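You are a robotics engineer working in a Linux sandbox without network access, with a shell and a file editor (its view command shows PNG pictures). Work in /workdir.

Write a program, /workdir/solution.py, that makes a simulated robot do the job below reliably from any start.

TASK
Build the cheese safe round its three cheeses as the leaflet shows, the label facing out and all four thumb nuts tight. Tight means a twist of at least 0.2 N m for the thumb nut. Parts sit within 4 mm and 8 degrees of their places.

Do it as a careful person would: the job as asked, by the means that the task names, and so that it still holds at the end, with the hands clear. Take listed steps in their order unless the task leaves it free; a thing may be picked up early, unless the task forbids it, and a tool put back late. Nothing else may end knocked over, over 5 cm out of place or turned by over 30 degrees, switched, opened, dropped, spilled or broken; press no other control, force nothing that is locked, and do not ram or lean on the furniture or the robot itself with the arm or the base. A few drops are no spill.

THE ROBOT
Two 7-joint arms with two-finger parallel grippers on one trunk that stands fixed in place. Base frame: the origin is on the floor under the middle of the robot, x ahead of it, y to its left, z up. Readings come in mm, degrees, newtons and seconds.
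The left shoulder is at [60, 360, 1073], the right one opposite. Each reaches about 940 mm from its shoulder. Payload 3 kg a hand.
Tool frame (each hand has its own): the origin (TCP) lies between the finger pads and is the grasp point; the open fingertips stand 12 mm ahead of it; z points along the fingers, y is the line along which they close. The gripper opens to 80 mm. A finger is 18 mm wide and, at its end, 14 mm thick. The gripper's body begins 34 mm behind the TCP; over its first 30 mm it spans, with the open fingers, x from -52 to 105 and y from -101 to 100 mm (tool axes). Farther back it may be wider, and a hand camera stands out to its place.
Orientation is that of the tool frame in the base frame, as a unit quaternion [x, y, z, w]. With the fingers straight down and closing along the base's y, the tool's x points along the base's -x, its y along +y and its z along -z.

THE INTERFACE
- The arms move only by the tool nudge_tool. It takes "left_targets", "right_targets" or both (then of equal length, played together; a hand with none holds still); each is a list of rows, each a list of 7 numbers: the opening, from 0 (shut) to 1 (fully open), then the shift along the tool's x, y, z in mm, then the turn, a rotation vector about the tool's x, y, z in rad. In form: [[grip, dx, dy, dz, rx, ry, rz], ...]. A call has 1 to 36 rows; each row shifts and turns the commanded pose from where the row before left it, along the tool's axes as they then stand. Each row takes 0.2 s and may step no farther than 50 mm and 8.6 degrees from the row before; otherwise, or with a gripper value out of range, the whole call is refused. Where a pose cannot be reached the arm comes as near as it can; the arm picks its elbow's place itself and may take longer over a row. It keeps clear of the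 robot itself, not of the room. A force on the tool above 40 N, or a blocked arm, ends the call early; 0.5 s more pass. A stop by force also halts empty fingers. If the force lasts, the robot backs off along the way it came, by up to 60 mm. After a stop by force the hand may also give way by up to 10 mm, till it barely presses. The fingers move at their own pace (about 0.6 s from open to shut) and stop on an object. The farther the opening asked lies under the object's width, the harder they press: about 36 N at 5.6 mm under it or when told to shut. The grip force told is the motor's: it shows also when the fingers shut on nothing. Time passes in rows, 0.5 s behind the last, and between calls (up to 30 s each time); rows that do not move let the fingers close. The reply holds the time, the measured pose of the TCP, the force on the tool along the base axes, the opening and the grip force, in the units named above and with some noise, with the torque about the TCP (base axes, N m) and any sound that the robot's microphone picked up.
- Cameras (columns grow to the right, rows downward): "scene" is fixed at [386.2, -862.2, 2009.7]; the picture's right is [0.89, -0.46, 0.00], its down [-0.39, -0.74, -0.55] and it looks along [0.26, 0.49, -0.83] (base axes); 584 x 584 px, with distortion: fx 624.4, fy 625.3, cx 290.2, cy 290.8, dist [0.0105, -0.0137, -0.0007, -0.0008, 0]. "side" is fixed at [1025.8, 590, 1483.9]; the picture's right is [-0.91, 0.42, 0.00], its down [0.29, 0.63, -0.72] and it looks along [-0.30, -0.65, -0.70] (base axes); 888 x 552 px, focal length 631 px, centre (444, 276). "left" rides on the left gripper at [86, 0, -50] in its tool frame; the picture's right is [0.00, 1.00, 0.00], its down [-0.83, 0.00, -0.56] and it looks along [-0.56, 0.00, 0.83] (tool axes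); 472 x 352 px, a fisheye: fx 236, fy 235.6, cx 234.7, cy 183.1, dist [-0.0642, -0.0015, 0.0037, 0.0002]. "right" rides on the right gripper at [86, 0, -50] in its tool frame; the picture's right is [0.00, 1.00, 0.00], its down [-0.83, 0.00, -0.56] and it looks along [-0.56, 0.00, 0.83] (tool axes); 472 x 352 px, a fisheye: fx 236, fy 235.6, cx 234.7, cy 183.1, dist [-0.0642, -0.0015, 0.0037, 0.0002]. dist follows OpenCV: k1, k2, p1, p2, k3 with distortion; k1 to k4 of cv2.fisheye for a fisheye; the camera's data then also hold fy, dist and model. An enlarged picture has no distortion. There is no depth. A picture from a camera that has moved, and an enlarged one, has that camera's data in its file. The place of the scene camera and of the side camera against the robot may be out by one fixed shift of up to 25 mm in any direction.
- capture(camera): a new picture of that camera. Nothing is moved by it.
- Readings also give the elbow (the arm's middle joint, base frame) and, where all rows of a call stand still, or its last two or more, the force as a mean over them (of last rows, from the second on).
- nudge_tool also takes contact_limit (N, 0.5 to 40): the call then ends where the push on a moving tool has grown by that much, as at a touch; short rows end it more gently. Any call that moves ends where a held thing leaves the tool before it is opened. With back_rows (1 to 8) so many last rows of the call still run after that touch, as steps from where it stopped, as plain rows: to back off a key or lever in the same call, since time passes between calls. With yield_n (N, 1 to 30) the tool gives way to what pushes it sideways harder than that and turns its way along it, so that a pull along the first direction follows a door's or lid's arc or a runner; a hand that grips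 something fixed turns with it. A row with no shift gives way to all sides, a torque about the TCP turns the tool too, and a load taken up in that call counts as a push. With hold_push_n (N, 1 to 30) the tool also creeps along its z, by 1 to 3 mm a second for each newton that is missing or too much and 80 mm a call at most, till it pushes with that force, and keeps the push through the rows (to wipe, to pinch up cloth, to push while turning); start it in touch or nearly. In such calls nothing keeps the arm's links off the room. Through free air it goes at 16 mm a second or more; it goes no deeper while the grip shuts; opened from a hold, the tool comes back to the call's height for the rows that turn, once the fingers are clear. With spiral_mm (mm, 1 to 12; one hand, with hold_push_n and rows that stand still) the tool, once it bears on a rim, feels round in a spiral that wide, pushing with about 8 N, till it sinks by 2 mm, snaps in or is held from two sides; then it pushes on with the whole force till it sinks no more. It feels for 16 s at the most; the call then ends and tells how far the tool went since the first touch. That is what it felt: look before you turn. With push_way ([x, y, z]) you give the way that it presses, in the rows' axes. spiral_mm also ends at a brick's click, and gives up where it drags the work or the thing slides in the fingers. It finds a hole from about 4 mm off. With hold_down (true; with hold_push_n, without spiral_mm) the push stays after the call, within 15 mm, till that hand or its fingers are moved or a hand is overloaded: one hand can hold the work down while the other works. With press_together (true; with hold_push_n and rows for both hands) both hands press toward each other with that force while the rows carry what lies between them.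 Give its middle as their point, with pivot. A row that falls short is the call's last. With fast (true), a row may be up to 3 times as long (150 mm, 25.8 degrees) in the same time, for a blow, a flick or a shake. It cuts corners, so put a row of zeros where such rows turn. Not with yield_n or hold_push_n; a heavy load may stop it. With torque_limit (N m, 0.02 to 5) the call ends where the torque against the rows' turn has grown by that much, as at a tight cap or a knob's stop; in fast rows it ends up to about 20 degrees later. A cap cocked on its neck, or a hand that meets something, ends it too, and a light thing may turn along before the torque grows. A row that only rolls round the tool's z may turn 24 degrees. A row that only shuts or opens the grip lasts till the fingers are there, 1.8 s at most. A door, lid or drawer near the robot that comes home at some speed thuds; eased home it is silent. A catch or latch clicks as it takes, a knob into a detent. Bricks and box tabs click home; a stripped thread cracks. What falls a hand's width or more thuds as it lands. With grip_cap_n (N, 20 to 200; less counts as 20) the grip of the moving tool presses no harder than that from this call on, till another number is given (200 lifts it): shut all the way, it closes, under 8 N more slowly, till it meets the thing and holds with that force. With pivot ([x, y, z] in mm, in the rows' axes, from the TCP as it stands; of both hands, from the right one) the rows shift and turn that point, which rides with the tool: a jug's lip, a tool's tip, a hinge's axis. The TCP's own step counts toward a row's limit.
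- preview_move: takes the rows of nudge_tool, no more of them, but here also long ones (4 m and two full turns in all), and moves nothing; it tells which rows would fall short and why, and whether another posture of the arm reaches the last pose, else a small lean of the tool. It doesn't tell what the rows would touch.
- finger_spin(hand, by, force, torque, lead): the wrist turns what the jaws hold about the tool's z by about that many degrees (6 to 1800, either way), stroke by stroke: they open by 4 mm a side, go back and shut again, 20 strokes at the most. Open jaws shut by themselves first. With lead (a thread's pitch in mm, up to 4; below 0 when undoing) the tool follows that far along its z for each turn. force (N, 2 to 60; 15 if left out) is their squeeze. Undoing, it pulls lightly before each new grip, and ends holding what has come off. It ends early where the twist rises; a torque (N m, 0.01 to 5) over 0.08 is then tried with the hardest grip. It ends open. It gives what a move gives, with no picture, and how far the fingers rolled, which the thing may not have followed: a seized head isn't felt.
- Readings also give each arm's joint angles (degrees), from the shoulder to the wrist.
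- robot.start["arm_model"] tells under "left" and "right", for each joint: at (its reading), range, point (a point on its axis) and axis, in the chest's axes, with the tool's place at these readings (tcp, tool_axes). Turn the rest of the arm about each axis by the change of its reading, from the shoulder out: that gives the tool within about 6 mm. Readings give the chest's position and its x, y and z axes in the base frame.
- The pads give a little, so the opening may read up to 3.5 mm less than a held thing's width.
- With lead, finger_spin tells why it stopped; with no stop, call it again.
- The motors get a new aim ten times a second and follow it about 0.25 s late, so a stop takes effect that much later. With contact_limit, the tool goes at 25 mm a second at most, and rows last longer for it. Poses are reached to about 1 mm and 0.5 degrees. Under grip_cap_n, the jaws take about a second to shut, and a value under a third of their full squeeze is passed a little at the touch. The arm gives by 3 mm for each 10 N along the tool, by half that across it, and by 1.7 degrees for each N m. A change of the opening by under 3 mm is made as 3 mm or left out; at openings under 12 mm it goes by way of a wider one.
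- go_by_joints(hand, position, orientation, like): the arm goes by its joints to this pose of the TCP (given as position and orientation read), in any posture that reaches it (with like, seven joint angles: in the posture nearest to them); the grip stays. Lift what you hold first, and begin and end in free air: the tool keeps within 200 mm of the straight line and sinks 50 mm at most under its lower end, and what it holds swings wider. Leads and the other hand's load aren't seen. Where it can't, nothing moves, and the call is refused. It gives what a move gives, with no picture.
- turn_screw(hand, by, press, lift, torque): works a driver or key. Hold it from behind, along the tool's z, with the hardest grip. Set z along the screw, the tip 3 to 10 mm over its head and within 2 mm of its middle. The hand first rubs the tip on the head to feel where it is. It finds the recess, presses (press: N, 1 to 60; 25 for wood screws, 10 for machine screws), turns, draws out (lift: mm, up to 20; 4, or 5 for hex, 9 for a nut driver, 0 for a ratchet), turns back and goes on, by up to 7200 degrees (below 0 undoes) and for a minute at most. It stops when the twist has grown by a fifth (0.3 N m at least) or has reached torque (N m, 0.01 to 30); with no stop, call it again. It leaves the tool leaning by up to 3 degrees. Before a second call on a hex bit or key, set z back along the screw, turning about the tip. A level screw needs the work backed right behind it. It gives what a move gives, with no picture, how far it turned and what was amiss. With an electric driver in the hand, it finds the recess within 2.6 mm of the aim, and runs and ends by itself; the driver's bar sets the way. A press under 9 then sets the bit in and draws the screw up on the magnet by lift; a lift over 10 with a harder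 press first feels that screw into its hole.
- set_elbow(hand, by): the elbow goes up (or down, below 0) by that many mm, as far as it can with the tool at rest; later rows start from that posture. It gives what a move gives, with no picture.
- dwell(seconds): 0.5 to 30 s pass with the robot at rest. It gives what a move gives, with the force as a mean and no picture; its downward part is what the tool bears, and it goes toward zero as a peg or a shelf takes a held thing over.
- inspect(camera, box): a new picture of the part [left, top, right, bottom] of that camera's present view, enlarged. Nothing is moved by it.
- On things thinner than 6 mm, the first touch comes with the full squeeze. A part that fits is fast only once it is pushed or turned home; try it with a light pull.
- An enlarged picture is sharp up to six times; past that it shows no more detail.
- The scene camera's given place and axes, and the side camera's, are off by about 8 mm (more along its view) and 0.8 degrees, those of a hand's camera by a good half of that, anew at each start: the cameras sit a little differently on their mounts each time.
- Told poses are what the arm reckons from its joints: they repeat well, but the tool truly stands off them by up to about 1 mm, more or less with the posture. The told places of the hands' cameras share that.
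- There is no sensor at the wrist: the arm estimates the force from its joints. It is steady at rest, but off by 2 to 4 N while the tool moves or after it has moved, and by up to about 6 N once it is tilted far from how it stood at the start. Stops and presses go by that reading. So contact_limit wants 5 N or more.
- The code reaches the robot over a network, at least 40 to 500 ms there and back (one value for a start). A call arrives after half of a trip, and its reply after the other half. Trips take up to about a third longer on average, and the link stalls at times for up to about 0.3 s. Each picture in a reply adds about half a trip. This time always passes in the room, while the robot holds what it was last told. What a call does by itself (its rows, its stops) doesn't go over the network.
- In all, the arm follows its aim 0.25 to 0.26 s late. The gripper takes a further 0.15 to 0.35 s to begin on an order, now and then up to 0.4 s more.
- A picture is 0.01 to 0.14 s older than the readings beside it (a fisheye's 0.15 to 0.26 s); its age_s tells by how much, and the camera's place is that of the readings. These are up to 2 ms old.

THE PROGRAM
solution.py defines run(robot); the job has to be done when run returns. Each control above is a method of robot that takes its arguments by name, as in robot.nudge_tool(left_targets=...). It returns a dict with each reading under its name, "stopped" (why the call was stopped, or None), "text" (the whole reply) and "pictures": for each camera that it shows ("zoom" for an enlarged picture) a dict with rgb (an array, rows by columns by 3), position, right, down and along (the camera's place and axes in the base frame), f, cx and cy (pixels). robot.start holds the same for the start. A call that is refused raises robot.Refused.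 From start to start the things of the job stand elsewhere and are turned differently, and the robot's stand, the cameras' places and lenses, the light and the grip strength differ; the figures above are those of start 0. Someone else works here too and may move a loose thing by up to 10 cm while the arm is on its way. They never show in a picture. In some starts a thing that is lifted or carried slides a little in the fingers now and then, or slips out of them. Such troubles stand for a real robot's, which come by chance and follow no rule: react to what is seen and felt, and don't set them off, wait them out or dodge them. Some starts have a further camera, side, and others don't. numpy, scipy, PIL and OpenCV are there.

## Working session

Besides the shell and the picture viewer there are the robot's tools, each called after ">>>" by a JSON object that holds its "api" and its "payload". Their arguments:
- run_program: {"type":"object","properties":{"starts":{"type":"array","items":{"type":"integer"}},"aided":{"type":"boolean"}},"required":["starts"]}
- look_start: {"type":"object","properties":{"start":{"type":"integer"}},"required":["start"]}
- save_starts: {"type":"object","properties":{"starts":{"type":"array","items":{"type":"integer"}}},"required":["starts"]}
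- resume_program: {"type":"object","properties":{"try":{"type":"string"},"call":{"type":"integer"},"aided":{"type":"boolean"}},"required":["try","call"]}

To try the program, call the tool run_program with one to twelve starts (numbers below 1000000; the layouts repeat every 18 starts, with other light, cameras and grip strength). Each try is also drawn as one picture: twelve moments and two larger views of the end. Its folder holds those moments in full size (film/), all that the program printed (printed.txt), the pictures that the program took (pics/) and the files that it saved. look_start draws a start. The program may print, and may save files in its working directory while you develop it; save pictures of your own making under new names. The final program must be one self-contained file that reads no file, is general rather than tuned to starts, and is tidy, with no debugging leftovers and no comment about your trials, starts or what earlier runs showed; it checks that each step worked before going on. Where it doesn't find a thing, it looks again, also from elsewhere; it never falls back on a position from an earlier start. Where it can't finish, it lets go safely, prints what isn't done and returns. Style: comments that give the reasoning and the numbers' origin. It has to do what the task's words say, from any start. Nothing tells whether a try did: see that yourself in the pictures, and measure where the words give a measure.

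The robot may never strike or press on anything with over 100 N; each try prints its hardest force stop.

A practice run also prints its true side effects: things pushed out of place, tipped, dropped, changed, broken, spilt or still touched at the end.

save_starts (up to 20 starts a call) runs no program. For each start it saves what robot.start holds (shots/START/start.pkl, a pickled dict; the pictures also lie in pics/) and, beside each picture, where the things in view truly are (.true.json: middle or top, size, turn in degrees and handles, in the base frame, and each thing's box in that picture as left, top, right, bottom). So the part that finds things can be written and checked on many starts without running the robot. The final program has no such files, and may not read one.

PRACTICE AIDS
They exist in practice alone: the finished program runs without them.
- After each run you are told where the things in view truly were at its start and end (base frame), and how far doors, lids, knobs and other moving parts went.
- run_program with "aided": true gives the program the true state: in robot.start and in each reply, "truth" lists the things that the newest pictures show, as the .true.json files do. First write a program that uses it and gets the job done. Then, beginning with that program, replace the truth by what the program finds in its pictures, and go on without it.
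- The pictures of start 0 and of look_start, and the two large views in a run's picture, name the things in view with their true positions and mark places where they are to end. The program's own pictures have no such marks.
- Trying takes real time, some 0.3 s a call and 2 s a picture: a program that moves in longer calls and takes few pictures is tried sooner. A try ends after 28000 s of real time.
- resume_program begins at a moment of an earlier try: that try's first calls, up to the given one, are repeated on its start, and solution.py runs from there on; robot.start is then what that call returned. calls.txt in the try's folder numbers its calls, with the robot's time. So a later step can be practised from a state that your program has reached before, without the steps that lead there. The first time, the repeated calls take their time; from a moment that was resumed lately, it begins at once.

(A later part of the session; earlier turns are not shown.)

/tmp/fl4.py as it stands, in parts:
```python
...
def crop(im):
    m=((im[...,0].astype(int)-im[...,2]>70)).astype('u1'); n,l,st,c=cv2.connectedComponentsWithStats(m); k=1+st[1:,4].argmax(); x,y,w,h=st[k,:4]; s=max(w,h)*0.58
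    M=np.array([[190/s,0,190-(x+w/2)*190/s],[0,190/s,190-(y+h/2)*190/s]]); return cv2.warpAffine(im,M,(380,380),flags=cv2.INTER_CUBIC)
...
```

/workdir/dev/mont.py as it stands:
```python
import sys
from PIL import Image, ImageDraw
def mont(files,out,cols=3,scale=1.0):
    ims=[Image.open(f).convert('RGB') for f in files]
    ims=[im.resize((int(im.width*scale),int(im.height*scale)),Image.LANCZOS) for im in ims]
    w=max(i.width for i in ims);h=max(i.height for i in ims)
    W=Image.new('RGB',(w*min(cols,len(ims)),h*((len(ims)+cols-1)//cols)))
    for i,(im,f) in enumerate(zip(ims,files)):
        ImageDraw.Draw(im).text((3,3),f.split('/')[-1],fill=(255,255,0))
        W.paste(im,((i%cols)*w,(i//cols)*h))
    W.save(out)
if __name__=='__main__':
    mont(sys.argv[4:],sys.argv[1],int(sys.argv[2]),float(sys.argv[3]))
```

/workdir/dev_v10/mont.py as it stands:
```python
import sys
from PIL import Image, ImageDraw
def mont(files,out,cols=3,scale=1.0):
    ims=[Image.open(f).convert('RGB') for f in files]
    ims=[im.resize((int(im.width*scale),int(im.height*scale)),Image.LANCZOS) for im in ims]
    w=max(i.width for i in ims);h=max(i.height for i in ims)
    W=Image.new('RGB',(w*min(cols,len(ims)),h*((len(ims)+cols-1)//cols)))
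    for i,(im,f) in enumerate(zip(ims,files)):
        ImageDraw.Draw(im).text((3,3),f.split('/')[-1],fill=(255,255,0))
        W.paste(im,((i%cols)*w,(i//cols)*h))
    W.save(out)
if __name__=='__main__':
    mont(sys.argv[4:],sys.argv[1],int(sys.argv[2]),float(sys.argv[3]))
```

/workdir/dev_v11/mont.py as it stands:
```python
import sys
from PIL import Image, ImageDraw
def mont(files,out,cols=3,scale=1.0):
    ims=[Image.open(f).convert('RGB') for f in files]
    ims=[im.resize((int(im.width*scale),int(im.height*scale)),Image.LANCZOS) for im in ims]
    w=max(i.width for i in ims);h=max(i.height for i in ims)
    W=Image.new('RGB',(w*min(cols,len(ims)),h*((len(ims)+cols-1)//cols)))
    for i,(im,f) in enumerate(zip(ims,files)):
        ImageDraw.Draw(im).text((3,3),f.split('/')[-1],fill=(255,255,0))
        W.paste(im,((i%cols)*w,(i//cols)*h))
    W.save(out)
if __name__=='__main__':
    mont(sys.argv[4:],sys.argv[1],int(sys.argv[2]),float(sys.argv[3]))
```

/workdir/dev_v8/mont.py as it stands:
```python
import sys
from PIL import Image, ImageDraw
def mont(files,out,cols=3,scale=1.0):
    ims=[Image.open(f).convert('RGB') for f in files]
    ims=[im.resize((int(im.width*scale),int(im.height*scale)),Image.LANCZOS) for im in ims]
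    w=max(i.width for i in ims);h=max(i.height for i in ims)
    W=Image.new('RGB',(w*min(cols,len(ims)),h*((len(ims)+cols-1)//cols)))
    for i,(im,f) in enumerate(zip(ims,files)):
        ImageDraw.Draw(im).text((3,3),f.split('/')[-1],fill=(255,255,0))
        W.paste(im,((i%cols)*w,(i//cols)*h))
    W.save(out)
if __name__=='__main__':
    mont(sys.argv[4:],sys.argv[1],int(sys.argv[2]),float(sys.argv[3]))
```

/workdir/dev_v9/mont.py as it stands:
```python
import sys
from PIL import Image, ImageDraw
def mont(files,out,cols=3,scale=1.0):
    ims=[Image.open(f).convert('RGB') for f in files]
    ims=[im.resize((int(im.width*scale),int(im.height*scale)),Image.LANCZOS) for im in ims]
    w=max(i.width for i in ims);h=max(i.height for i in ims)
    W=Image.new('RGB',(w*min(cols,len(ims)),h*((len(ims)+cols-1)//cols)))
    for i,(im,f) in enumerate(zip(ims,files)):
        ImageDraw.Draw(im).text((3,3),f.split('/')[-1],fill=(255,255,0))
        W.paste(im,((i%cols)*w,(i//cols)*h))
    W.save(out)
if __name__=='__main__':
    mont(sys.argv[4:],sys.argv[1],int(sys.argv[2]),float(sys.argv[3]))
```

```bash
cd /workdir && cat /tmp/mont.py; ls runs/027_start116/pics | grep png | tr '\n' ' ' | cut -c1-6000; echo; grep -n "not to be found\|not to be seen" dev/*.py
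```

```text
import sys
from PIL import Image
run=sys.argv[1]; H=int(sys.argv[2]); fs=sys.argv[3:]
import glob
ims=[Image.open(sorted(glob.glob(f'/workdir/runs/{run}/ov/{int(f):04d}_*.jpg'))[0]) for f in fs]
W=1500
ims=[i.resize((int(i.width*H/i.height),H)) for i in ims]
out=Image.new('RGB',(W,H*8))
x=y=0
for i in ims:
    if x+i.width>W: x=0;y+=H
    out.paste(i,(x,y)); x+=i.width
out.crop((0,0,W,y+H)).save('/tmp/a.png')
000_left.png 000_right.png 000_scene.png 000_side.png 002_left.png 003_right.png 004_zoom.png 005_zoom.png 010_left.png 011_right.png 012_zoom.png 013_zoom.png 016_left.png 017_right.png 018_zoom.png 019_zoom.png 022_left.png 023_right.png 024_zoom.png 025_zoom.png 029_left.png 030_right.png 032_zoom.png 033_zoom.png 037_left.png 038_right.png 039_zoom.png 040_zoom.png 043_left.png 044_right.png 046_zoom.png 047_zoom.png 050_left.png 051_right.png 052_zoom.png 053_zoom.png 057_left.png 058_right.png 059_zoom.png 064_left.png 065_right.png 066_zoom.png 067_zoom.png 070_left.png 071_right.png 072_zoom.png 073_zoom.png 076_left.png 077_right.png 078_zoom.png 082_left.png 083_right.png 085_zoom.png 086_zoom.png 090_left.png 091_right.png 092_zoom.png 093_zoom.png 096_left.png 097_right.png 098_zoom.png 099_zoom.png 102_left.png 103_right.png 104_zoom.png 105_zoom.png 109_left.png 110_right.png 111_zoom.png 115_left.png 116_right.png 117_zoom.png 118_zoom.png 119_zoom.png 122_left.png 123_right.png 124_zoom.png 125_zoom.png 127_left.png 128_right.png 129_zoom.png 134_left.png 135_right.png 136_zoom.png 137_zoom.png 141_left.png 142_right.png 143_zoom.png 144_zoom.png 145_zoom.png 147_left.png 148_right.png 149_zoom.png 150_zoom.png 153_left.png 154_right.png 155_zoom.png 156_zoom.png 160_left.png 161_right.png 162_zoom.png 166_left.png 167_right.png 168_zoom.png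 169_zoom.png 170_zoom.png 172_left.png 173_right.png 174_zoom.png 175_zoom.png 176_zoom.png 179_left.png 180_right.png 181_zoom.png 186_zoom.png 194_zoom.png 199_zoom.png 202_zoom.png 209_zoom.png 212_zoom.png 218_zoom.png 219_zoom.png 222_zoom.png 223_zoom.png 226_zoom.png 229_zoom.png 231_zoom.png 240_zoom.png 242_zoom.png 249_zoom.png 250_zoom.png 255_zoom.png 258_zoom.png 264_zoom.png 265_zoom.png 267_zoom.png 268_zoom.png 274_zoom.png 276_zoom.png 283_zoom.png 284_zoom.png 289_zoom.png 291_zoom.png 299_zoom.png 301_zoom.png 309_zoom.png 311_zoom.png 318_zoom.png 321_zoom.png 328_zoom.png 333_zoom.png 340_zoom.png 345_zoom.png 348_zoom.png 355_zoom.png 357_zoom.png 365_zoom.png 367_zoom.png 378_left.png 381_left.png 383_left.png 385_zoom.png 387_zoom.png 389_zoom.png 392_zoom.png 400_zoom.png 402_zoom.png 409_zoom.png 417_zoom.png 427_zoom.png 429_zoom.png 437_zoom.png 438_zoom.png 439_zoom.png 440_zoom.png 443_zoom.png 446_zoom.png 448_zoom.png 455_zoom.png 458_zoom.png 467_zoom.png 469_zoom.png 479_zoom.png 480_zoom.png 481_zoom.png 482_zoom.png 485_zoom.png 488_zoom.png 490_zoom.png 497_zoom.png 500_zoom.png 509_zoom.png 511_zoom.png 520_zoom.png 521_zoom.png 522_zoom.png 523_zoom.png 526_zoom.png 529_zoom.png 531_zoom.png 548_zoom.png 558_right.png 560_right.png 562_right.png 564_zoom.png 566_zoom.png 568_zoom.png 577_right.png 579_right.png 581_right.png 583_zoom.png 585_zoom.png 587_zoom.png 589_right.png 591_right.png 593_right.png 596_zoom.png 598_zoom.png 600_zoom.png 608_right.png 610_right.png 612_right.png 614_zoom.png 616_zoom.png 619_zoom.png 621_zoom.png 628_zoom.png 633_zoom.png 635_zoom.png 642_zoom.png 648_zoom.png 650_zoom.png 657_zoom.png 662_zoom.png 664_zoom.png 671_zoom.png 676_zoom.png 689_left.png 691_left.png 693_left.png 696_zoom.png 698_zoom.png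 700_zoom.png 703_zoom.png 705_zoom.png 707_zoom.png 711_zoom.png 713_zoom.png 715_zoom.png 718_left.png 719_right.png 722_left.png 723_right.png 725_left.png 726_right.png 728_left.png 729_right.png 732_zoom.png 734_zoom.png 736_zoom.png 738_zoom.png 740_zoom.png 742_zoom.png 744_left.png 746_left.png 748_left.png 751_zoom.png 753_zoom.png 755_zoom.png 758_zoom.png 760_zoom.png 762_zoom.png 764_zoom.png 766_zoom.png 768_zoom.png 770_left.png 771_right.png 774_left.png 775_right.png 777_left.png 778_right.png 780_left.png 781_right.png 

dev/bench.py:418:        raise Failure(f"the {part.kind} is not to be found")
dev/builder.py:283:        raise Mishap(f"a {kind} is not to be seen")
dev/builder.py:290:            raise Mishap("the base or the roof is not to be seen")
dev/builder.py:301:            raise Mishap("the long panel is not to be seen")
```

```bash
cd /workdir && sed -n 186,346p dev/finder.py && sed -n 366,465p dev/bench.py
```

```text
def nearest_turn(pose, yaw, period):
    """The same placing of a part that repeats every `period` degrees, turned as near to `yaw` as it can be."""
    return pose @ turn("z", period * round(wrap(yaw - yaw_of(pose)) / period))


def sighting(view, part):
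    """The edges of a board in the view of a camera that may sit far off its told place."""
    best, best_support = None, 0.72
    # A camera that sits higher or lower sees the board smaller or larger.
    for lift in (0, -6, 6, -12, 12, -18, 18):
        for pose, _ in candidates([view], part.shape, part.place[:2] - 50, part.place[:2] + 50, 1, shift(z=lift)):
            seen = Part(part.kind, nearest_turn(pose, yaw_of(part.pose), 180))
            found = fit([view], {seen: UNBOUND}, reach=6, widths=FROM_AFAR)[seen]
            if found > best_support:
                best, best_support = traces_of([view], [seen], [], 0.6)[0], found
                best.part = part
        if best_support > 0.86:
            break
    return best


def calibrate(traces):
    """Find how the cameras sit on the hands from sightings of the base and the
    roof. Returns the sightings that agree with each other."""
    traces = list(traces)
    while traces:
        priors = {t.part: (t.part.pose, STANDING) for t in traces}
        for window in (300, 30, 3):
            for trace in traces:
                trace.window = window
            solve(traces, priors, calibrate=True)
        worst = max(traces, key=lambda t: np.linalg.norm(t.view.error[:3, 3]))
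        if np.linalg.norm(worst.view.error[:3, 3]) < 1.0:    # the arm itself errs by up to 1 mm
            break
        traces.remove(worst)
    return traces


def best_views(part, views, count=3):
    """The views that show the part largest."""
    def size(view):
        seen = apply(view.seen_pose(part), part.shape.skin[::5])
        return (view.shows(seen) * view.lens["f"] ** 0.5 / np.linalg.norm(seen, axis=1) ** 2).sum()
    return sorted(views, key=size)[-count:]


def overlaps(part, others):
    """Does it take up room that others have? The box round a turned body has empty corners, 0.3 radii deep; the
    lie of a part that has toppled or is propped up is known to about 4 mm. The base is solid only under its recess."""
    shape = part.shape
    depth = 1 + 0.3 * shape.high[0] if shape.is_round else 4.0 if tilt_of(part.pose) > 3 else 2.5
    spared = 6 if isinstance(shape, FlatPanel) else 0   # points where it leans on something
    for other in others:
        for points, inset in (other.shape.skin, 0), (other.shape.core, 3):
            solid = points[points[:, 2] < FLOOR - 2] if other.kind == "base" else points
            distances = box_distances(apply(inverse(part.pose) @ other.pose, solid), shape.bulk)
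            if other.kind != "stand" and (distances < inset - depth).sum() > spared:
                return True
    return False


def ground_at(place, others):
    """The height of the highest flat thing at a place."""
    heights = [TABLE]
    for other in others:
        spot = apply(inverse(other.pose), place)[:2]
        heights += [other.place[2] + (STAND_FLOOR if other.kind == "stand" else high[2])
                    for low, high in other.shape.boxes if ((low[:2] < spot) & (spot < high[:2])).all()]
    return max(heights)


def ways_to_rest(guess, others):
    """Poses in which a part may rest about there, level or propped up by something, each with its freedom.
    A loose fit finds edges more easily, so it comes with a margin by which it has to be better."""
    shape, yaw, ground = guess.shape, yaw_of(guess.pose), ground_at(guess.middle, others)
    if isinstance(shape, FlatPanel):    # its lean is roughly known
        poses = [guess.pose, raised(guess.pose, TABLE - apply(guess.pose, shape.hull)[:, 2].min())]
        if tilt_of(guess.pose) < 15:
            poses.append(placed(*guess.middle[:2], TABLE, yaw))
        if tilt_of(guess.pose) > 60 and guess.kind == "short panel":    # it is easily mistaken by a quarter turn
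            poses.append(guess.pose @ frame(shape.middle) @ turn("y", 90) @ frame(-shape.middle))
        return [(pose, LEANING, 0) for pose in poses]
    if shape.is_round:
        level = [np.eye(4)] + [turn("x", 180)] * (guess.kind != "washed cheese")    # which looks alike either way up
        propped = [np.eye(4)] + [turn("z", heading) @ turn("x", 100) for heading in range(0, 360, 30)]
    else:
        quarters = 4 if shape.bore else 1       # a post's grooves are easily mistaken
        level = [turn("z", 90 * quarter) @ turn("x", 90 * guess.has_fallen) for quarter in range(quarters)]
        propped = [turn(axis, degrees) @ lie for lie in level[:2] for axis in "xy" for degrees in (-20, -8, 8, 20)]
    # Over the base, a part may also have dropped into its seat or be caught on the rods.
    seats = TABLE + np.array([FLOOR, EAVES, ROD_TOP - 6, ROD_TOP]) if max(ground, guess.place[2]) > TABLE + 15 else []
    if guess.kind in PANELS:    # it can't stand on anything high
        ground, seats = min(ground, TABLE + DECK), []
    return [(placed(*guess.middle[:2], height, yaw) @ shape.resting(attitude), sigma, margin)
            for attitudes, heights, sigma, margin in ((level, {TABLE, ground, *seats}, STANDING, 0),
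                                                      (propped, {TABLE, ground}, PROPPED, 0.08))
            for attitude, height in product(attitudes, heights)]


def make_out(guess, views, others, cargo):
    """Fit a part in each way in which it may rest. Returns the best fit and its
    support. The cargo is what is built on the part and hides some of it."""
    shape, fits = guess.shape, []
    reach = 4 if isinstance(shape, FlatPanel) else 8 if shape.is_round else 14
    for pose, sigma, margin in ways_to_rest(guess, others):
        part = Part(guess.kind, pose, shape=shape)
        hiding = others + [Part(each.kind, pose @ each.seat) for each in cargo]
        support = fit(views, {part: sigma}, hiding, reach, FROM_AFAR)[part]
        if apply(part.pose, shape.hull)[:, 2].min() > TABLE - 6 and not overlaps(part, others):
            fits.append((part, support - margin))
    return max(fits, key=lambda found: found[1], default=(guess, 0.0))


def likely_places(part, views, area, others, cargo):
    """Where a missing part may be, standing or toppled, likeliest first."""
    kind = part.kind
    ways = [(SHAPES[kind], np.eye(4))]
    if kind == "post":
        ways.append((TOPPLED[kind], TOPPLED[kind].resting(turn("x", 90))))
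    heights = {0, 16, 16 * min(round((part.place[2] - TABLE) / 16), 10)}    # no higher than the rods
    found = [(Part(kind, pose, shape=shape), score) for (shape, attitude), height in product(ways, heights)
             for pose, score in candidates(views, shape, *area, 7, raised(attitude, height))]
    if kind in PANELS:          # these come first; other things score up to about 0.3
        found += [(Part(kind, pose, shape=TOPPLED[kind]), 1 + score)
                  for pose, score in panel_places(SHAPES[kind], views, area, others) if score > 0.3]
    if not part.has_fallen:     # right below, in its slot or seat, it hardly stands out
        found.append((Part(kind, placed(*part.place, yaw_of(part.pose))), 0.2))
    tried = [other for other in others if other.kind == kind]
    for guess, _ in sorted(found, key=lambda pair: -pair[1])[:24]:
        if not any(np.linalg.norm((guess.middle - other.middle)[:2]) < 10 and guess.shape is other.shape
                   for other in tried):
            tried.append(guess)
            guess, support = make_out(guess, best_views(guess, views), others, cargo)
            if support > 0.4:
                yield guess


def bluntness(views, panel):
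    """A panel's two lower corners are cut off by 3 mm: right in them, the colour isn't that of the wood farther in."""
    changes = []
    for view, end in product(views, (-1, 1)):
        pose = view.seen_pose(panel)
        face = 3 * np.sign(inverse(pose)[1, 3])
        pair = apply(pose, [(end * (panel.shape.high[0] - inward), face, inward) for inward in (0.8, 4)])
        if view.shows(pair).all():
            corner, wood = np.log(view.colours(to_pixels(view.lens, pair)[None])[0] + 15)
            changes.append(np.linalg.norm(corner - wood))
    return np.mean(changes or [0.5])


def oriented(found, last, views):
    """The outline doesn't tell a part's front, so it counts as having turned as little as can be since its
    last pose. A panel that lies has its foot at the blunter corners, a post at the end nearer to where that was."""
    if found.shape is SHAPES[found.kind] or found.kind in PANELS and tilt_of(found.pose) < 60:
        return nearest_turn(found.pose, yaw_of(last), found.shape.period)
    ends = found.pose, found.pose @ shift(z=found.shape.high[2]) @ turn("y", 180)
    if found.kind in PANELS:
        return max(ends, key=lambda end: bluntness(views, Part(found.kind, end)))
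    return min(ends, key=lambda end: gap(end, last)[0])
        return next((spot for spot in spots if self.can_follow(arm, [self.tool_for(arm, spot)])), spots[0])

    # -- things that are not where they were

    def lookout(self, arm, pose):
        """A place to look from, as far over this pose as need be; an empty hand opens wide, so that it hides least."""
        if not arm.held:
            arm.opening = 80.0
        cloud = self.cloud()
        for height in range(60 if arm.held else 0, 300, 20):
            stand = arm.within_reach(raised(pose, height), 20)
            if clearance(stand, arm.span, cloud, arm.held) > 15:
                break
        return stand

    def views_round(self, part, close):
        """Three pictures by the nearer arm: enlarged ones from close by, yet over all loose parts, or wide ones."""
        place = part.middle
        arm = min(self.arms, key=lambda arm: np.linalg.norm(place - arm.shoulder))
        self.take_posture(arm)
        height, views = max(place[2], TABLE + 25) + 130 if close else 1010, []
        for twist in np.array([100, 0, -100]) * (1 if arm.twist(arm.aim) > 0 else -1):
            self.travel(arm, self.lookout(arm, tool_pose(*place[:2], height, arm.easy_yaw(place) + twist) @ shift(50)))
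            views.append(self.enlarged(arm, apply(part.pose, part.shape.skin), 25) if close else self.picture(arm))
        return [view for view in views if view]

    def look_from(self, stances):
        self.travel_all({arm: self.lookout(arm, tool_pose(*stance)) for arm, stance in zip(self.arms, stances)}, 2)
        return [self.picture(arm) for arm in self.arms]

    def search(self, part):
        """Look round the part's last place, then over the whole table, and check each likely place from close by.
        Chance alone gives a support of up to 0.5, so a find under 0.62 is taken only if there is no better one."""
        gone = list(filter(self.on_base, self.in_room())) if part is self.base or part.seat is not None else []
        others = [other for other in self.in_room() if other not in gone + self.lost]
        cargo, best, most = self.built() if part is self.base else [], None, 0.5
        for attempt in range(4):
            if attempt % 2:
                stances = np.add(LOOK_ROUND, np.array([-4, 20, 0, 10]) * (attempt - 1))
                views, area = [view for pair in stances for view in self.look_from(pair)], TABLE_AREA
            else:
                views, area = self.views_round(part, close=False), (part.middle[:2] - 170, part.middle[:2] + 170)
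            for guess in islice(likely_places(part, views, area, others, cargo), 3):
                close = self.views_round(guess, close=True)
                found, support = make_out(guess, close, others, cargo)
                if support > most:
                    best, most = (found.shape, oriented(found, part.pose, close)), support
                if support > 0.62:
                    break
            if most > 0.62 or best and attempt:
                part.shape, part.pose = best
                return self.follow(part)
        raise Failure(f"the {part.kind} is not to be found")

    def find_lost(self):
        while self.lost:
            self.search(self.lost[0])
            self.lost = [part for part in self.lost if part is not self.lost[0]]

    def withdraw(self, arm, least=0):
        """Rise gently, by `least` mm or more, until the hand and its load are clear of everything."""
        def room(pose):
            return min(clearance(pose, arm.span, cloud, arm.held), table_clearance(pose, arm.span, arm.held) + 5)

        cloud = self.cloud(self.lost)
        height = next((height for height in range(least, 200, 5) if room(raised(arm.aim, height)) >= 12), 200)
        for _ in range(3):
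            if height >= 3:
                height = self.feel(arm, arm.within_reach(raised(arm.aim, height)), limit=12.0)

    def get_clear(self):
        """After a mishap: open the empty hands, note what has left the fingers, and rise off the work."""
        self.play({arm: arm.still(2) for arm in self.arms})
        for arm in self.arms:
            is_open = arm.squeeze <= 2
            if arm.held and not arm.pinches(arm.grip):
                self.lost.append(arm.held)
                self.leave(arm)
                is_open = False
            if arm.held or is_open:
                self.withdraw(arm)
            else:
                self.set_opening(arm, arm.grip.opening)
                self.withdraw(arm, int(arm.grip.hover))

    def stand_down(self):
        """Put back whatever is still held, by feel, and take the hands away."""
        with suppress(Mishap, self.robot.Refused):
            self.get_clear()
        for arm in self.arms:
            with suppress(Mishap, Failure, self.robot.Refused):
                if arm.held:
                    spot = arm.held.home
                    tool = self.tool_for(arm, spot)
                    if not arm.reaches(tool) or table_clearance(tool, arm.grip.opening) < 1:
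                        spot = self.free_spot(arm)
                    self.travel(arm, self.tool_for(arm, spot, 35), make_room=False)
                    self.feel(arm, self.tool_for(arm, spot, -10), step=2.0)
                    self.let_go(arm)
                self.travel(arm, arm.rest, make_room=False)
```

```bash
cd /workdir && sed -n 219,336p dev/builder.py && sed -n 1,185p dev/finder.py
```

```text
class Builder(Bench):
    def __init__(self, robot):
        super().__init__(robot)
        self.surveys = 0
        self.shaken = False     # has something come down near the cheeses?
        self.doubted = None     # where the base was thought to be when it couldn't be made out in this step
        self.groove_misses = [0, 0]     # how often in this step a panel's near and far corner haven't gone in
        self.label_side = -1    # the sign of y on the labelled panel's outer face

    def steps(self):
        steps = [("look round", self.survey), ("clear the roof out of the way", self.park_roof),
                 ("bring the base within reach", self.fetch_base), ("rack", self.fit_rack),
                 ("slide the base to the work place", self.slide_to_work)]
        steps += [(kind, partial(self.set_cheese, kind)) for kind in CHEESES]
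        steps += [(f"post {i + 1}", partial(self.set_post, rod)) for i, rod in enumerate(RODS)]
        steps += [(kind, partial(self.set_panel, kind, rods)) for kind, rods in WALLS]
        steps += [("roof", self.set_roof)]
        steps += [(f"nut {i + 1}", partial(self.set_nut, rod)) for i, rod in enumerate(RODS)]
        return steps

    def carry_out(self, step):
        """A step takes up from wherever its part is, so after a mishap it can simply be begun again."""
        self.doubted, self.groove_misses = None, [0, 0]
        for attempt in range(12):
            try:
                if attempt:
                    self.take_stock(doubt_base=attempt % 3 == 0)    # what goes wrong again and again may be its place
                self.take_posture(self.right)
                step()
                break
            except Mishap as mishap:
                print(f"Starting the step again: {mishap}.")
                for arm in self.arms:
                    arm.misses.append(arm.bound_for)
        else:
            raise Failure("it went wrong twelve times")
        # Once a wall stands, the hand can't get at the cheeses any more.
        if self.shaken and not any(part.kind in PANELS for part in self.built()):
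            self.shaken = False
            self.carry_out(self.check_cheeses)

    # -- what is where

    def take_stock(self, doubt_base=False):
        """Get the hands off the work, and find what may have moved."""
        self.get_clear()
        if (doubt_base or self.has_knocked) and self.built():
            self.lost.insert(0, self.top_board())
        self.has_knocked = False
        self.shaken |= any(np.linalg.norm((part.middle - self.base.place)[:2]) < 250 for part in self.lost)
        self.find_lost()

    def find(self, kind, views, count=1, foot=0.0):
        """Add so many parts of this kind, standing `foot` mm over the table, to the known ones."""
        for pose, _ in candidates(views, SHAPES[kind], *TABLE_AREA, count + 8, shift(z=foot)):
            part = Part(kind, pose)
            if overlaps(part, self.parts):
                continue
            reach = 14 if kind in PANELS else 6     # a panel's top says little about where it ends
            support = fit(best_views(part, views), {part: freedom(part)}, self.parts, reach)[part]
            if support > 0.4 and not overlaps(part, self.parts):
                self.parts.append(part)
                if len(self.all_of(kind)) == count:
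                    return
        raise Mishap(f"a {kind} is not to be seen")

    def find_boards(self, views):
        """From above the base and the roof look much alike, so they are told apart as a pair, a board's width apart."""
        bases, roofs = (candidates(views, SHAPES[kind], *TABLE_AREA, 3) for kind in ("base", "roof"))
        pairs = [pair for pair in product(bases, roofs) if gap(pair[0][0], pair[1][0])[0] > 170]
        if not pairs:
            raise Mishap("the base or the roof is not to be seen")
        best = max(pairs, key=lambda pair: pair[0][1] * pair[1][1])
        self.parts += [Part(kind, nearest_turn(pose, -90, 180)) for kind, (pose, _) in zip(("base", "roof"), best)]

    def find_plain_panels(self, views):
        """The stand has four slots 52 mm apart. The labelled panel is in the one at one end, the other long one at the
        other. The short ones between them are half hidden; each is looked at again before it is taken."""
        first = self.all_of("labelled panel")[0]
        guesses = [Part("long panel", first.pose @ shift(y=3 * 52 * side)) for side in (-1, 1)]
        supports = [fit(best_views(guess, views), {guess: STANDING}, self.parts)[guess] for guess in guesses]
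        if max(supports) < 0.4:
            raise Mishap("the long panel is not to be seen")
        last = guesses[np.argmax(supports)]
        self.parts += [last] + [Part("short panel", between(first.pose, last.pose, share)) for share in (1 / 3, 2 / 3)]

    def survey(self):
        """Each new attempt looks from other places."""
        self.parts, views, sightings = [], [], []
        jog = np.array([-8, 30, 0, 10]) * (-1) ** self.surveys * ((self.surveys + 1) // 2)
        self.surveys += 1
        for arm in self.arms:
            arm.camera.mount = nominal_mount()
        for stances in LOOK_ROUND:
            views += self.look_from(np.array(stances) + jog)
            if not self.parts:
                for view in views:
                    learn_table_tone(view)
                self.find_boards(views[1:])
            for view in views[-2:]:
                for part in self.parts:
                    seen = apply(view.seen_pose(part), part.shape.points)
                    if view.shows(seen).mean() > 0.7 and np.linalg.norm(seen, axis=1).mean() < 520:
                        arm = getattr(self, view.camera.hand)
                        sightings.append(sighting(self.enlarged(arm, apply(part.pose, part.shape.points), 15), part))
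        cameras = [trace.view.camera for trace in calibrate(filter(None, sightings))]
        if min(cameras.count(arm.camera) for arm in self.arms) < 2:
            raise Mishap("too little was seen to tell how the cameras sit")
        for kind, count, foot in [("rack", 1, 0), ("slate", 1, 0), *[(cheese, 1, SLATE_TOP) for cheese in CHEESES],
                                  ("post", 4, 0), ("nut", 4, 0), ("labelled panel", 1, STAND_FLOOR)]:
            self.find(kind, views, count, foot)
        self.find_plain_panels(views)
        for cheese in self.all_of(*CHEESES):
            cheese.pose = nearest_turn(placed(*cheese.place, yaw_of(self.all_of("slate")[0].pose)), -90, 180)
        self.parts += [Part("stand", panel.pose @ shift(z=-STAND_FLOOR)) for panel in self.all_of(*PANELS)]

    # -- step 1: the base, where the right arm reaches all four rods



# ----------------------------------------------------------------------------
# Finding parts whose places are not known
# ----------------------------------------------------------------------------

# Tone and its spread for each material, measured against the table's tone in
# the same camera, which cancels that camera's colour cast and brightness.
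COLOURS = {
    "table": ((0.0, 0.0, 0.0), (0.07, 0.07, 0.9)),
    "wood": ((0.35, -0.19, -0.03), (0.07, 0.1, 0.4)),
    "pale wood": ((0.27, -0.07, 0.36), (0.08, 0.09, 0.4)),
    "cream": ((0.14, 0.11, 0.47), (0.08, 0.08, 0.35)),
    "blue": ((-0.15, 0.31, 0.0), (0.13, 0.15, 0.5)),
    "brass": ((0.32, -0.85, 0.0), (0.2, 0.4, 0.9)),
    "white": ((0.12, 0.19, 0.62), (0.09, 0.1, 0.3)),
    "grey": ((0.11, 0.21, -0.05), (0.07, 0.08, 0.3)),
    "orange": ((0.45, -0.36, 0.26), (0.09, 0.11, 0.3)),
    "dark": ((0.11, 0.24, -0.6), (0.08, 0.1, 0.35)),
}


def tone(rgb):
    """Red against green, blue against green, and green, as logarithms."""
    red, green, blue = np.moveaxis(np.log(rgb + 4), -1, 0)
    return np.stack([red - green, blue - green, green], -1)


def learn_table_tone(view):
    """The table's tone is the commonest one where the table lies in the picture."""
    seen = apply(inverse(view.eye()), lattice((*TABLE_AREA[0], TABLE), (*TABLE_AREA[1], TABLE), 12))
    tones = tone(view.colours(to_pixels(view.lens, seen[view.shows(seen)])[None])[0])
    alike = np.linalg.norm(tones[:, None, :2] - tones[None, ::10, :2], axis=2) < 0.04
    view.camera.table_tone = np.median(tones[alike[:, alike.sum(0).argmax()]], 0)


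def likeness(view, rgb, colour):
    middle, width = COLOURS[colour]
    # In a bright picture the colour's red may lie beyond what the sensor can show.
    red, blue, green = view.camera.table_tone + middle
    expected = tone(np.minimum(np.exp(green + np.array([red, 0, blue])) - 4, 245))
    return np.exp(-0.5 * (((tone(rgb) - expected) / width) ** 2).sum(-1))


class Overhead:
    """All views laid onto one level plane. What lies in that plane agrees
    between them; what lies above or below it smears."""

    def __init__(self, views, height, low, high, pitch, colour):
        xs, ys = np.arange(low[0], high[0], pitch), np.arange(low[1], high[1], pitch)
        self.grid = np.stack(np.meshgrid(xs, ys, height, indexing="ij"), -1)[:, :, 0]
        size = self.grid.shape[:2]
        total, self.colour, self.edges = np.full(size, 1e-9), np.zeros(size), np.zeros((8, *size))
        for view in views:
            seen = apply(inverse(view.eye()), self.grid.reshape(-1, 3))
            pixels = to_pixels(view.lens, seen).reshape(*size, 2)
            distance = np.linalg.norm(seen, axis=1).reshape(size)
            # Near and steep views count most.
            weight = view.usable(pixels) * (seen[:, 2].reshape(size) > 5) * (view.eye()[2, 3] - height) / distance ** 4
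            weight *= view.lens["f"] * 1e6
            if weight.max() <= 0:
                continue
            rgb = view.colours(pixels)
            shades = cv2.GaussianBlur(np.log(rgb + 15), (0, 0), 0.7)
            by_x, by_y = np.gradient(shades, axis=(0, 1))
            for k, angle in enumerate(np.arange(8) * np.pi / 8):
                across = np.linalg.norm(by_x * np.cos(angle) + by_y * np.sin(angle), axis=2)
                along = np.linalg.norm(by_y * np.cos(angle) - by_x * np.sin(angle), axis=2)
                strength = np.maximum(across - along, 0)
                self.edges[k] += weight * cv2.dilate(strength / (strength + 0.06), np.ones((2, 2)))
            self.colour += weight * np.sqrt(likeness(view, rgb, colour))
            total += weight
        self.colour, self.edges = (self.colour / total) ** 2, self.edges / total


def top_face(shape, attitude):
    """Height, inner points, rim points and rim headings of the face that a part shows from above."""
    height = shape.top + attitude[2, 3] if tilt_of(attitude) < 1 else apply(attitude, shape.hull)[:, 2].max()
    if shape.is_round:
        headings = np.arange(24) * np.pi / 12
        rim = shape.high[0] * np.column_stack([np.cos(headings), np.sin(headings)])
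        return height, np.vstack([0.7 * rim, 0.35 * rim[::2]]), rim, headings
    points, directions = shape.seen_from(1000 * attitude[2, :3])
    points, directions = apply(attitude, points), directions @ attitude[:3, :3].T
    inner = apply(attitude, skin_of(grown(shape.boxes, -2.0), spacing=4.0))
    inner = inner[np.abs(inner[:, 2] + 2 - height) < 0.5, :2]
    inner = inner[np.linalg.norm(inner, axis=1) >= shape.bore]
    level = np.flatnonzero((np.abs(points[:, 2] - height) < 0.5) & (np.abs(directions[:, 2]) < 0.1))
    level = level[::1 + len(level) // 120]
    headings = np.arctan2(directions[level, 1], directions[level, 0]) + np.pi / 2
    return height, inner[np.linspace(0, len(inner) - 1, 41).astype(int)], points[level, :2], headings


def candidates(views, shape, low, high, count, attitude=np.eye(4)):
    """Likely poses within an area, with their scores, best first: the part's colour inside
    its top face, edges along that face's rim, and other colours round it and in its bore."""
    height, inner, rim, headings = top_face(shape, attitude)
    half = np.abs(rim).max(0)
    radius, pitch = np.linalg.norm(half), 3.0 if half.min() > 30 else 2.0
    ring = along_edges(rectangle(*(half + 7), 0), half.sum() / 8)[0][:, :2]
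    border = int((radius + 12) / pitch) + 1
    plane = Overhead(views, TABLE + height, np.subtract(low, border * pitch), np.add(high, border * pitch),
                     pitch, shape.colour)
    width = plane.colour.shape[1]
    colour, edges = plane.colour.ravel(), plane.edges.reshape(8, -1)
    core = 2 * int(half.min() / pitch) + 1
    cells = np.argwhere(cv2.blur(plane.colour, (core, core))[border:-border, border:-border] > 0.15) + border
    cells = cells @ (width, 1)
    yaws = [0.0] if shape.is_round else np.arange(0, shape.period, min(np.degrees(2 * pitch / radius), 10))
    hollow = 1 - colour[cells] if shape.bore else 1.0

    def at(points, yaw, among):
        return among[:, None] + np.rint(points @ turn("z", yaw)[:2, :2].T / pitch).astype(int) @ (width, 1)

    scores = np.zeros((len(yaws), len(cells)))
    for row, yaw in zip(scores, yaws):
        filled = hollow * colour[at(inner, yaw, cells)].mean(1) * (1 - 0.8 * colour[at(ring, yaw, cells)].mean(1))
        best = np.argsort(-filled)[:1500]
        bins = np.rint((headings + np.radians(yaw)) * 8 / np.pi).astype(int) % 8
        row[best] = filled[best] * edges[bins, at(rim, yaw, cells[best])].mean(1) ** 2
    found, places = [], plane.grid.reshape(-1, 3)[cells, :2]
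    while len(found) < count and scores.size and scores.max() > 0.003:
        row, column = np.unravel_index(scores.argmax(), scores.shape)
        pose = placed(*places[column], TABLE, yaws[row])
        found.append((pose @ attitude, scores[row, column]))
        scores[:, (np.abs((places - places[column]) @ pose[:2, :2]) < 0.8 * half + 8).all(1)] = 0
    return found


class Stencil:
    """Scores poses of a panel by its colour alone: that has to show along the middle of its frame,
    and neither on the gauze nor outside. This finds it from farther off than its edges do."""

    def __init__(self, shape, views):
        rings = [along_edges(rectangle(shape.high[0] - x, PANEL_HEIGHT / 2 - z, 0), 16)[0]
                 for x, z in ((10, 7), (27, 21), (-7, -7))]
        self.points = np.vstack(rings)[:, [0, 2, 1]] + shape.middle
        self.weights = np.concatenate([np.full(len(ring), weight / len(ring))
                                       for ring, weight in zip(rings, (1, -0.5, -0.5))])
        self.maps = {view: cv2.GaussianBlur(np.sqrt(likeness(view, view.rgb, shape.colour)), (0, 0), 1.5)
                     * view.usable(np.indices(view.rgb.shape[1::-1]).T) for view in views}

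    def shades(self, points):
        """For each view, how much of the colour it shows at the points."""
        shades = []
        for view, image in self.maps.items():
            pixels = np.rint(to_pixels(view.lens, apply(inverse(view.eye()), points.reshape(-1, 3)))).astype(int)
            shades.append(image[tuple(pixels[:, ::-1].clip(0, np.array(image.shape) - 1).T)])
        return np.reshape(shades, (-1, *points.shape[:-1]))

    def refined(self, pose):
        """Climb to the best pose nearby, by ever smaller random steps (mm and degrees). Returns it and its score."""
        middle, random = frame(self.points.mean(0)), np.random.default_rng(0)
        for size in (7, 6, 5, 4, 3, 2.5, 2, 1.5, 1, 1):
            steps = np.vstack([np.zeros(6), random.normal(size=(300, 6)) * spread(*[size] * 6)])
            turns = Rotation.from_rotvec(steps[:, 3:]).as_matrix()
            points = apply(pose @ middle, (self.points - middle[:3, 3]) @ turns.swapaxes(1, 2) + steps[:, None, :3])
            scores = np.sort(self.shades(points) @ self.weights, 0)[-3:].mean(0)    # of the three best views
            pose = pose @ middle @ from_step(steps[np.argsort(scores)[-8:]].mean(0)) @ inverse(middle)
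        return pose, scores.max()


def panel_places(shape, views, area, others):
    """Likely poses of a panel at any lean, with their scores. The room over the area is cut into cubes of 6 mm,
    each as solid as three views agree on the panel's colour there, and the stencil is tried all over it."""
    stencil, pitch, border = Stencil(shape, views), 6, 20
    low = np.r_[np.subtract(area[0], border * pitch), TABLE - 2 * pitch]
    size = np.r_[np.subtract(area[1], area[0]) // pitch + 2 * border, 42].astype(int)
    cubes = low + pitch * np.moveaxis(np.indices(size), 0, -1)
    solid = np.sort(stencil.shades(cubes), 0)[-3:].mean(0) ** 2
    for other in others:
        solid[tuple(np.rint((apply(other.pose, other.shape.skin) - low) / pitch).astype(int).clip(0, size - 1).T)] = 0
    solid, cubes, strides = solid.ravel(), cubes.reshape(-1, 3), (size[1] * size[2], size[2], 1)
    feet = np.arange(solid.size).reshape(size)[border:-border, border:-border, 2:9:2].ravel()     # up to 36 mm high
    found, places = [], []
    for lean, yaw in product(range(0, 91, 15), range(0, 360, 10)):
        attitude = shape.resting(turn("z", yaw) @ turn("x", lean))
        offsets = np.rint(apply(attitude, stencil.points) / pitch).astype(int) @ strides
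        some = feet[np.argpartition(-solid[feet[:, None] + offsets[stencil.weights > 0][::3]].sum(1), 100)[:100]]
        scores = solid[some[:, None] + offsets] @ stencil.weights
        found += [(frame(cubes[some[i]]) @ attitude, scores[i]) for i in np.argsort(-scores)[:5]]
    for pose, _ in sorted(found, key=lambda pair: -pair[1]):
        if len(places) < 6 and all(np.linalg.norm(apply(pose - other, shape.middle)) > 25 for other in places):
            places.append(pose)
    return [stencil.refined(pose) for pose in places]
```

```bash
cd /workdir && cat dev/wrapdev.py dev/build.py dev/rec.py dev/rs.py; cat runs/027_start116/pics/760_zoom.json; sed -n 1,12p runs/027_start116/calls.txt; wc runs/027_start116/printed.txt
```

```text
import os as _os
np.set_printoptions(suppress=True,precision=2,linewidth=200)
_REC=None
def _e(a,b): return to_step(inverse(a)@b)*[1,1,1,57.3,57.3,57.3]
def _p(P): return np.r_[P[:3,3],yaw_of(P),tilt_of(P)]
def _overlay(view,parts,others):
    im=view.rgb.clip(0,255).astype('u1').copy()
    for t in traces_of([view],parts,others,0.6):
        good=t.weight*(np.abs(t.linearise()[0])<np.maximum(.5*t.scale,.7))>.3
        for q,g in zip(t.pixels,good): cv2.circle(im,(int(q[0]*16),int(q[1]*16)),9,(0,255,255) if g else (255,0,255),-1,cv2.LINE_AA,4)
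    return im
_fit0=fit
def fit(views,freedoms,others=(),*a,**k):
    before={p:p.pose for p in freedoms}
    r=_fit0(views,freedoms,others,*a,**k)
    if _REC and not _QUIET and 'widths' not in k and not (len(views)==1 and a==() and k.get('reach')==0):
        for p in freedoms: _REC.note('  fit',p.kind,p.hand or '','sup %.2f'%r[p],'d',_e(before[p],p.pose),'at',to_step(inverse(before[p]@inverse(before[p]))@p.pose@turn('x',180))*[1,1,1,57.3,57.3,57.3] if p.hand else _p(p.pose))
        if views and _REC.n>_SURVEYED[0]:
            ims=[cv2.resize(_overlay(v,list(freedoms),list(dict.fromkeys([*others,*freedoms]))),(472,472)) for v in views]
            _os.makedirs('ov',exist_ok=True); cv2.imwrite(f'ov/{_REC.n:04d}_{list(freedoms)[0].kind.split()[0]}.jpg',np.hstack(ims)[...,::-1],[1,88])
    return r
_SURVEYED=[0]; _QUIET=[]
_mo0=make_out
def make_out(guess,views,others,cargo):
    _QUIET.append(1)
    try: part,sup=_mo0(guess,views,others,cargo)
    finally: _QUIET.pop()
    close=views[0].lens.get('model')!='fisheye' if views else False
    if _REC:
        _REC.note('  make_out','close' if close else 'wide',part.kind,'sup %.2f'%sup,'middle',part.middle,'yaw %.0f tilt %.0f'%(yaw_of(part.pose),tilt_of(part.pose)),'up',part.pose[2,:3])
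        if close:
            ims=[cv2.resize(_overlay(v,[part],others),(472,472)) for v in views]
            _os.makedirs('ov',exist_ok=True); cv2.imwrite(f'ov/{_REC.n:04d}_found_{part.kind.split()[0]}.jpg',np.hstack(ims)[...,::-1],[1,88])
    return part,sup
_held0=fit_held
def fit_held(view,part,sigma,others):
    p0=part.pose; r=_held0(view,part,sigma,others)
    if _REC:
        _REC.note('  hold',part.kind,'sup %.2f'%r,'d(tool)',_e(np.eye(4),part.pose@inverse(p0)),'at',_e(np.eye(4),part.pose@turn('x',180)))
        _os.makedirs('ov',exist_ok=True); cv2.imwrite(f'ov/{_REC.n:04d}_hold_{part.kind.split()[0]}.jpg',cv2.resize(_overlay(view,[part],others),(472,472))[...,::-1],[1,88])
    return r
_mp0,_ms0,_ls0=EndFace.measured_pose,EndFace.moved_since,label_side
_ei0=EndFace.__init__
def _ei(s,view,panel): _ei0(s,view,panel); s.dev=view,panel
def _mp(s):
    r=_mp0(s); view,panel=s.dev
    _REC.note('  endface foot',s.foot(),None if r is None else _e(np.eye(4),r@inverse(s.pose)),'at',None if r is None else _e(np.eye(4),r@inverse(panel.pose@inverse(s.pose)@inverse(rail_grip(panel,np.sign(r[0,0])).pose))))
    return r
def _ms(s,e):
    r=_ms0(s,e); _REC.note('  moved %.2f'%r); return r
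EndFace.__init__,EndFace.measured_pose,EndFace.moved_since=_ei,_mp,_ms
def label_side(view,panel):
    r=_ls0(view,panel); pose=view.seen_pose(panel); side=np.sign(inverse(pose)[1,3])
    red=lambda xs: view.colours(to_pixels(view.lens,apply(pose,[(x,3*side,RAIL+z) for x in xs for z in(4,7,10)]))[None])[0,:,0].mean()
    _REC.note('  label',r,'seen side',side,'ratio %.2f'%(red(range(-24,25,3))/red((-46,-42,-38,38,42,46)))); return r
_play0=Rig.play
_CAP=[2700]
def _play(s,rows,**o):
    if s.robot.clock>_CAP[0]: _CAP[0]=1e9; raise Failure('dev time cap')
    r=_play0(s,rows,**o)
    _REC.note('play',*[f'{a.name[0]}{len(q)} {a.stance(a.pose)} w{a.width} g{s.robot.last.get(a.name+"_grip_force")} F{a.force} M{np.array(s.robot.last[a.name+"_moment"])}' for a,q in rows.items()],o or '',s.robot.last.get('heard') or '')
    return r
Rig.play=_play
class _Pk(_pickle.Pickler):
    def persistent_id(s,o):
        if isinstance(o,Recorder): return 'robot'
        if isinstance(o,Shape):
            for k,v in SHAPES.items():
                if v is o: return 'shape:'+k
            for k,v in TOPPLED.items():
                if v is o: return 'topld:'+k
        if isinstance(o,type) and globals().get(o.__name__) is o: return 'class:'+o.__name__
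class _Up(_pickle.Unpickler):
    def persistent_load(s,i):
        return _REC if i=='robot' else SHAPES[i[6:]] if i[:6]=='shape:' else TOPPLED[i[6:]] if i[:6]=='topld:' else globals()[i[6:]]
def run(robot):
    global _REC
    robot=_REC=Recorder(robot); first=0
    if RESUME:
        import io,base64
        first,n0,blob=RESUME; b=_Up(io.BytesIO(base64.b64decode(blob))).load(); robot.n=n0
        if 'left_position' in robot.start:
            for a in b.arms: a.read(robot.start)
    else: b=Builder(robot)
    steps=b.steps(); import re
    S=int((re.findall(r'start(\d+)$',_os.getcwd())or[-1])[0]); skip=globals().get('SKIPS',{}).get(S,SKIP if not ONLY or S in ONLY else [])
    try:
        for i,(name,step) in enumerate(steps):
            if i<first or name in skip: continue
            if i>=STOP: break
            with open(f'ck{i:02d}.pkl','wb') as f: _Pk(f).dump(b); _pickle.dump(robot.n,f)
            robot.note('=====',i,name); t=robot.clock
            _SURVEYED[0]=10**9 if i==0 else 0
            b.carry_out(step)
            print(i,name,'%.0f'%(robot.clock-t),end='; ')
        with open(f'ck{i if i>=STOP else i+1:02d}.pkl','wb') as f: _Pk(f).dump(b); _pickle.dump(robot.n,f)
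        if EXTRA: EXTRA(b,S)
        if STOP>50: b.stand_down(); print('DONE %.0f'%robot.clock)
    except Exception as e:
        robot.note('EXC',_traceback.format_exc()); print('\nFAILED',name,repr(e))
        b.stand_down()
_print0=print
def print(*a,**k):
    _print0(*a,**k)
    if _REC and 'end' not in k and 'file' not in k: _REC.note('PRINT',*a)
#!/usr/bin/env python3
"""build.py [final] [stop=N] [resume=RUN:step] [skip=a,b] [extra=file]"""
import sys,pickle,base64,pickletools,io
D='/workdir/dev/'; A=dict((a.split('=',1)+[''])[:2] for a in sys.argv[1:])
src=''.join(open(D+f+'.py').read() for f in 'geo shapes vision finder arms routes bench builder'.split())
if 'final' not in A:
    res='None'
    if 'resume' in A:
        run,i=A['resume'].split(':'); raw=open(f'/workdir/runs/{run}/ck{int(i):02d}.pkl','rb').read()
        f=io.BytesIO(raw)
        for op,_,_ in pickletools.genops(f): pass
        n=pickle.load(f); res=repr((int(i),n,base64.b64encode(raw).decode())); print('resume at call',n)
    src+=open(D+'rec.py').read()+open(D+'wrapdev.py').read()
    src+=f"RESUME={res}\nSTOP={A.get('stop',99)}\nSKIP={A.get('skip','').split(',')}\nONLY=[{A.get('only','')}]\nEXTRA=None\n"
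    if 'extra' in A: src+=open(D+A['extra']).read()
open('/workdir/solution.py','w').write(src); compile(src,'solution.py','exec')


# ---------------------------------------------------------------- dev wrapper
import pickle as _pickle, time as _time, traceback as _traceback
class Recorder:
    def __init__(s, robot):
        s._r=robot; s.start=robot.start; s.Refused=robot.Refused; s.n=0; s.clock=robot.start.get('clock',0)
        s.f=open('record.pkl','wb'); s.log=open('log.txt','w'); s._dump('start',{},robot.start)
    def _dump(s,name,kw,r):
        if isinstance(r,dict):
            r=dict(r); r['pictures']={c:{**{k:v for k,v in p.items() if k!='rgb'},'png':cv2.imencode('.png',p['rgb'])[1]} for c,p in r.get('pictures',{}).items()}
        _pickle.dump((name,kw,r),s.f); s.f.flush()
    def note(s,*a):
        print(f'[{s.n} {s.clock:.0f}]',*a,file=s.log); s.log.flush()
    def __getattr__(s,name):
        def call(**kw):
            try: r=getattr(s._r,name)(**kw)
            except s.Refused as e:
                s.n+=1; s._dump(name,kw,str(e)); s.note('REFUSED',name,e); raise
            s.n+=1; s.clock=r.get('clock',s.clock); s._dump(name,kw,r); s.last=r
            if r.get('stopped'): s.note('stopped',name,r['stopped'][:110])
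            return r
        return call
# replay the survey on recorded runs and compare with the old checkpoint
exec(open('/workdir/dev/load.py').read())
import itertools
def records(d):
    with open(d+'/record.pkl','rb') as f:
        while True: yield pickle.load(f)
class Replay:
    class Refused(Exception): pass
    def __init__(s,d): s.it=records(d); s.start=decoded(next(s.it)[2])
    def __getattr__(s,name):
        def call(**kw):
            n,k,r=next(s.it); assert n==name,(n,name); return decoded(r)
        return call
for run in sys.argv[1:]:
    t=time.time(); b=Builder(Replay('/workdir/runs/'+run))
    try: b.survey()
    except Exception as e: print(run,'EXC',repr(e)); continue
    try: old=ck(run,1)
    except Exception as e: print(run,'no ck',len(b.parts)); continue
    worst=[]
    for p in b.parts:
        q=min(old.all_of(p.kind),key=lambda q:np.linalg.norm(q.place-p.place)); d=gap(p.pose,q.pose)
        if d[0]>1 or d[1]>1.5 and not p.shape.is_round: worst.append((p.kind,np.round(d,1)))
    print(run,len(b.parts),'%.0fs'%(time.time()-t),worst)
{"position": [444.2, -254.0, 981.2], "right": [-0.9623, 0.2719, 0.0063], "down": [0.2283, 0.7951, 0.5619], "along": [0.1477, 0.5421, -0.8272], "f": 438.0, "cx": 292.9, "cy": 184.6, "age_s": 0.219}1 1.6 s nudge_tool
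2 2.1 s capture
3 2.9 s capture
4 4.9 s inspect
5 5.7 s inspect
6 9.2 s nudge_tool
7 12.1 s nudge_tool
8 12.6 s capture
9 13.2 s capture
10 14.0 s inspect
11 14.9 s inspect
12 19.1 s nudge_tool
 10 160 823 runs/027_start116/printed.txt
```

```bash
cd /workdir && cat > /tmp/mp.py <<'EOF'
import sys,glob
from PIL import Image, ImageDraw
run=sys.argv[1]; H=int(sys.argv[2]); fs=sys.argv[3:]
ims=[]
for f in fs:
    p=sorted(glob.glob(f'/workdir/runs/{run}/pics/{int(f):03d}_*.png'))[0]
    i=Image.open(p).convert('RGB'); i=i.resize((int(i.width*H/i.height),H)); ImageDraw.Draw(i).text((3,3),p.split('/')[-1],fill=(255,255,0)); ims.append(i)
W=1500
out=Image.new('RGB',(W,H*10)); x=y=0
for i in ims:
    if x+i.width>W: x=0;y+=H
    out.paste(i,(x,y)); x+=i.width
out.crop((0,0,W,y+H)).save('/tmp/a.png')
EOF
python3 /tmp/mp.py 027_start116 260 676 689 691 693 696 698 700 703 705 707 711 713 715 718 719 722 723 725 726 728 729 732 734 736 738 740 742 && cat dev/load.py && cat runs/027_start116/pics/689_left.json
```

```text
# offline loader: exec all sources + devtools, and load checkpoints
import sys,pickle,io
D='/workdir/dev/'
for f in 'geo shapes vision finder arms routes bench builder devtools'.split(): exec(compile(open(D+f+'.py').read(),D+f+'.py','exec'))
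class _Up(pickle.Unpickler):
    def persistent_load(s,i):
        return None if i=='robot' else TOPPLED[i[6:]] if i[:6]=='topld:' else SHAPES.get(i[6:],SHAPES['nut']) if i[:6]=='shape:' else globals()[i[6:]]
def ck(run,i): return _Up(open(f'/workdir/runs/{run}/ck{i:02d}.pkl','rb')).load()
def P_(P): return np.r_[P[:3,3],yaw_of(P),tilt_of(P)]
{"position": [467.2, -23.1, 1060.0], "right": [-0.3906, 0.9206, 0.0012], "down": [0.7625, 0.3228, 0.5606], "along": [0.5157, 0.2199, -0.8281], "f": 236.0, "cx": 234.7, "cy": 183.1, "fy": 235.6, "dist": [-0.0642, -0.0015, 0.0037, 0.0002], "model": "fisheye", "age_s": 0.173}
```

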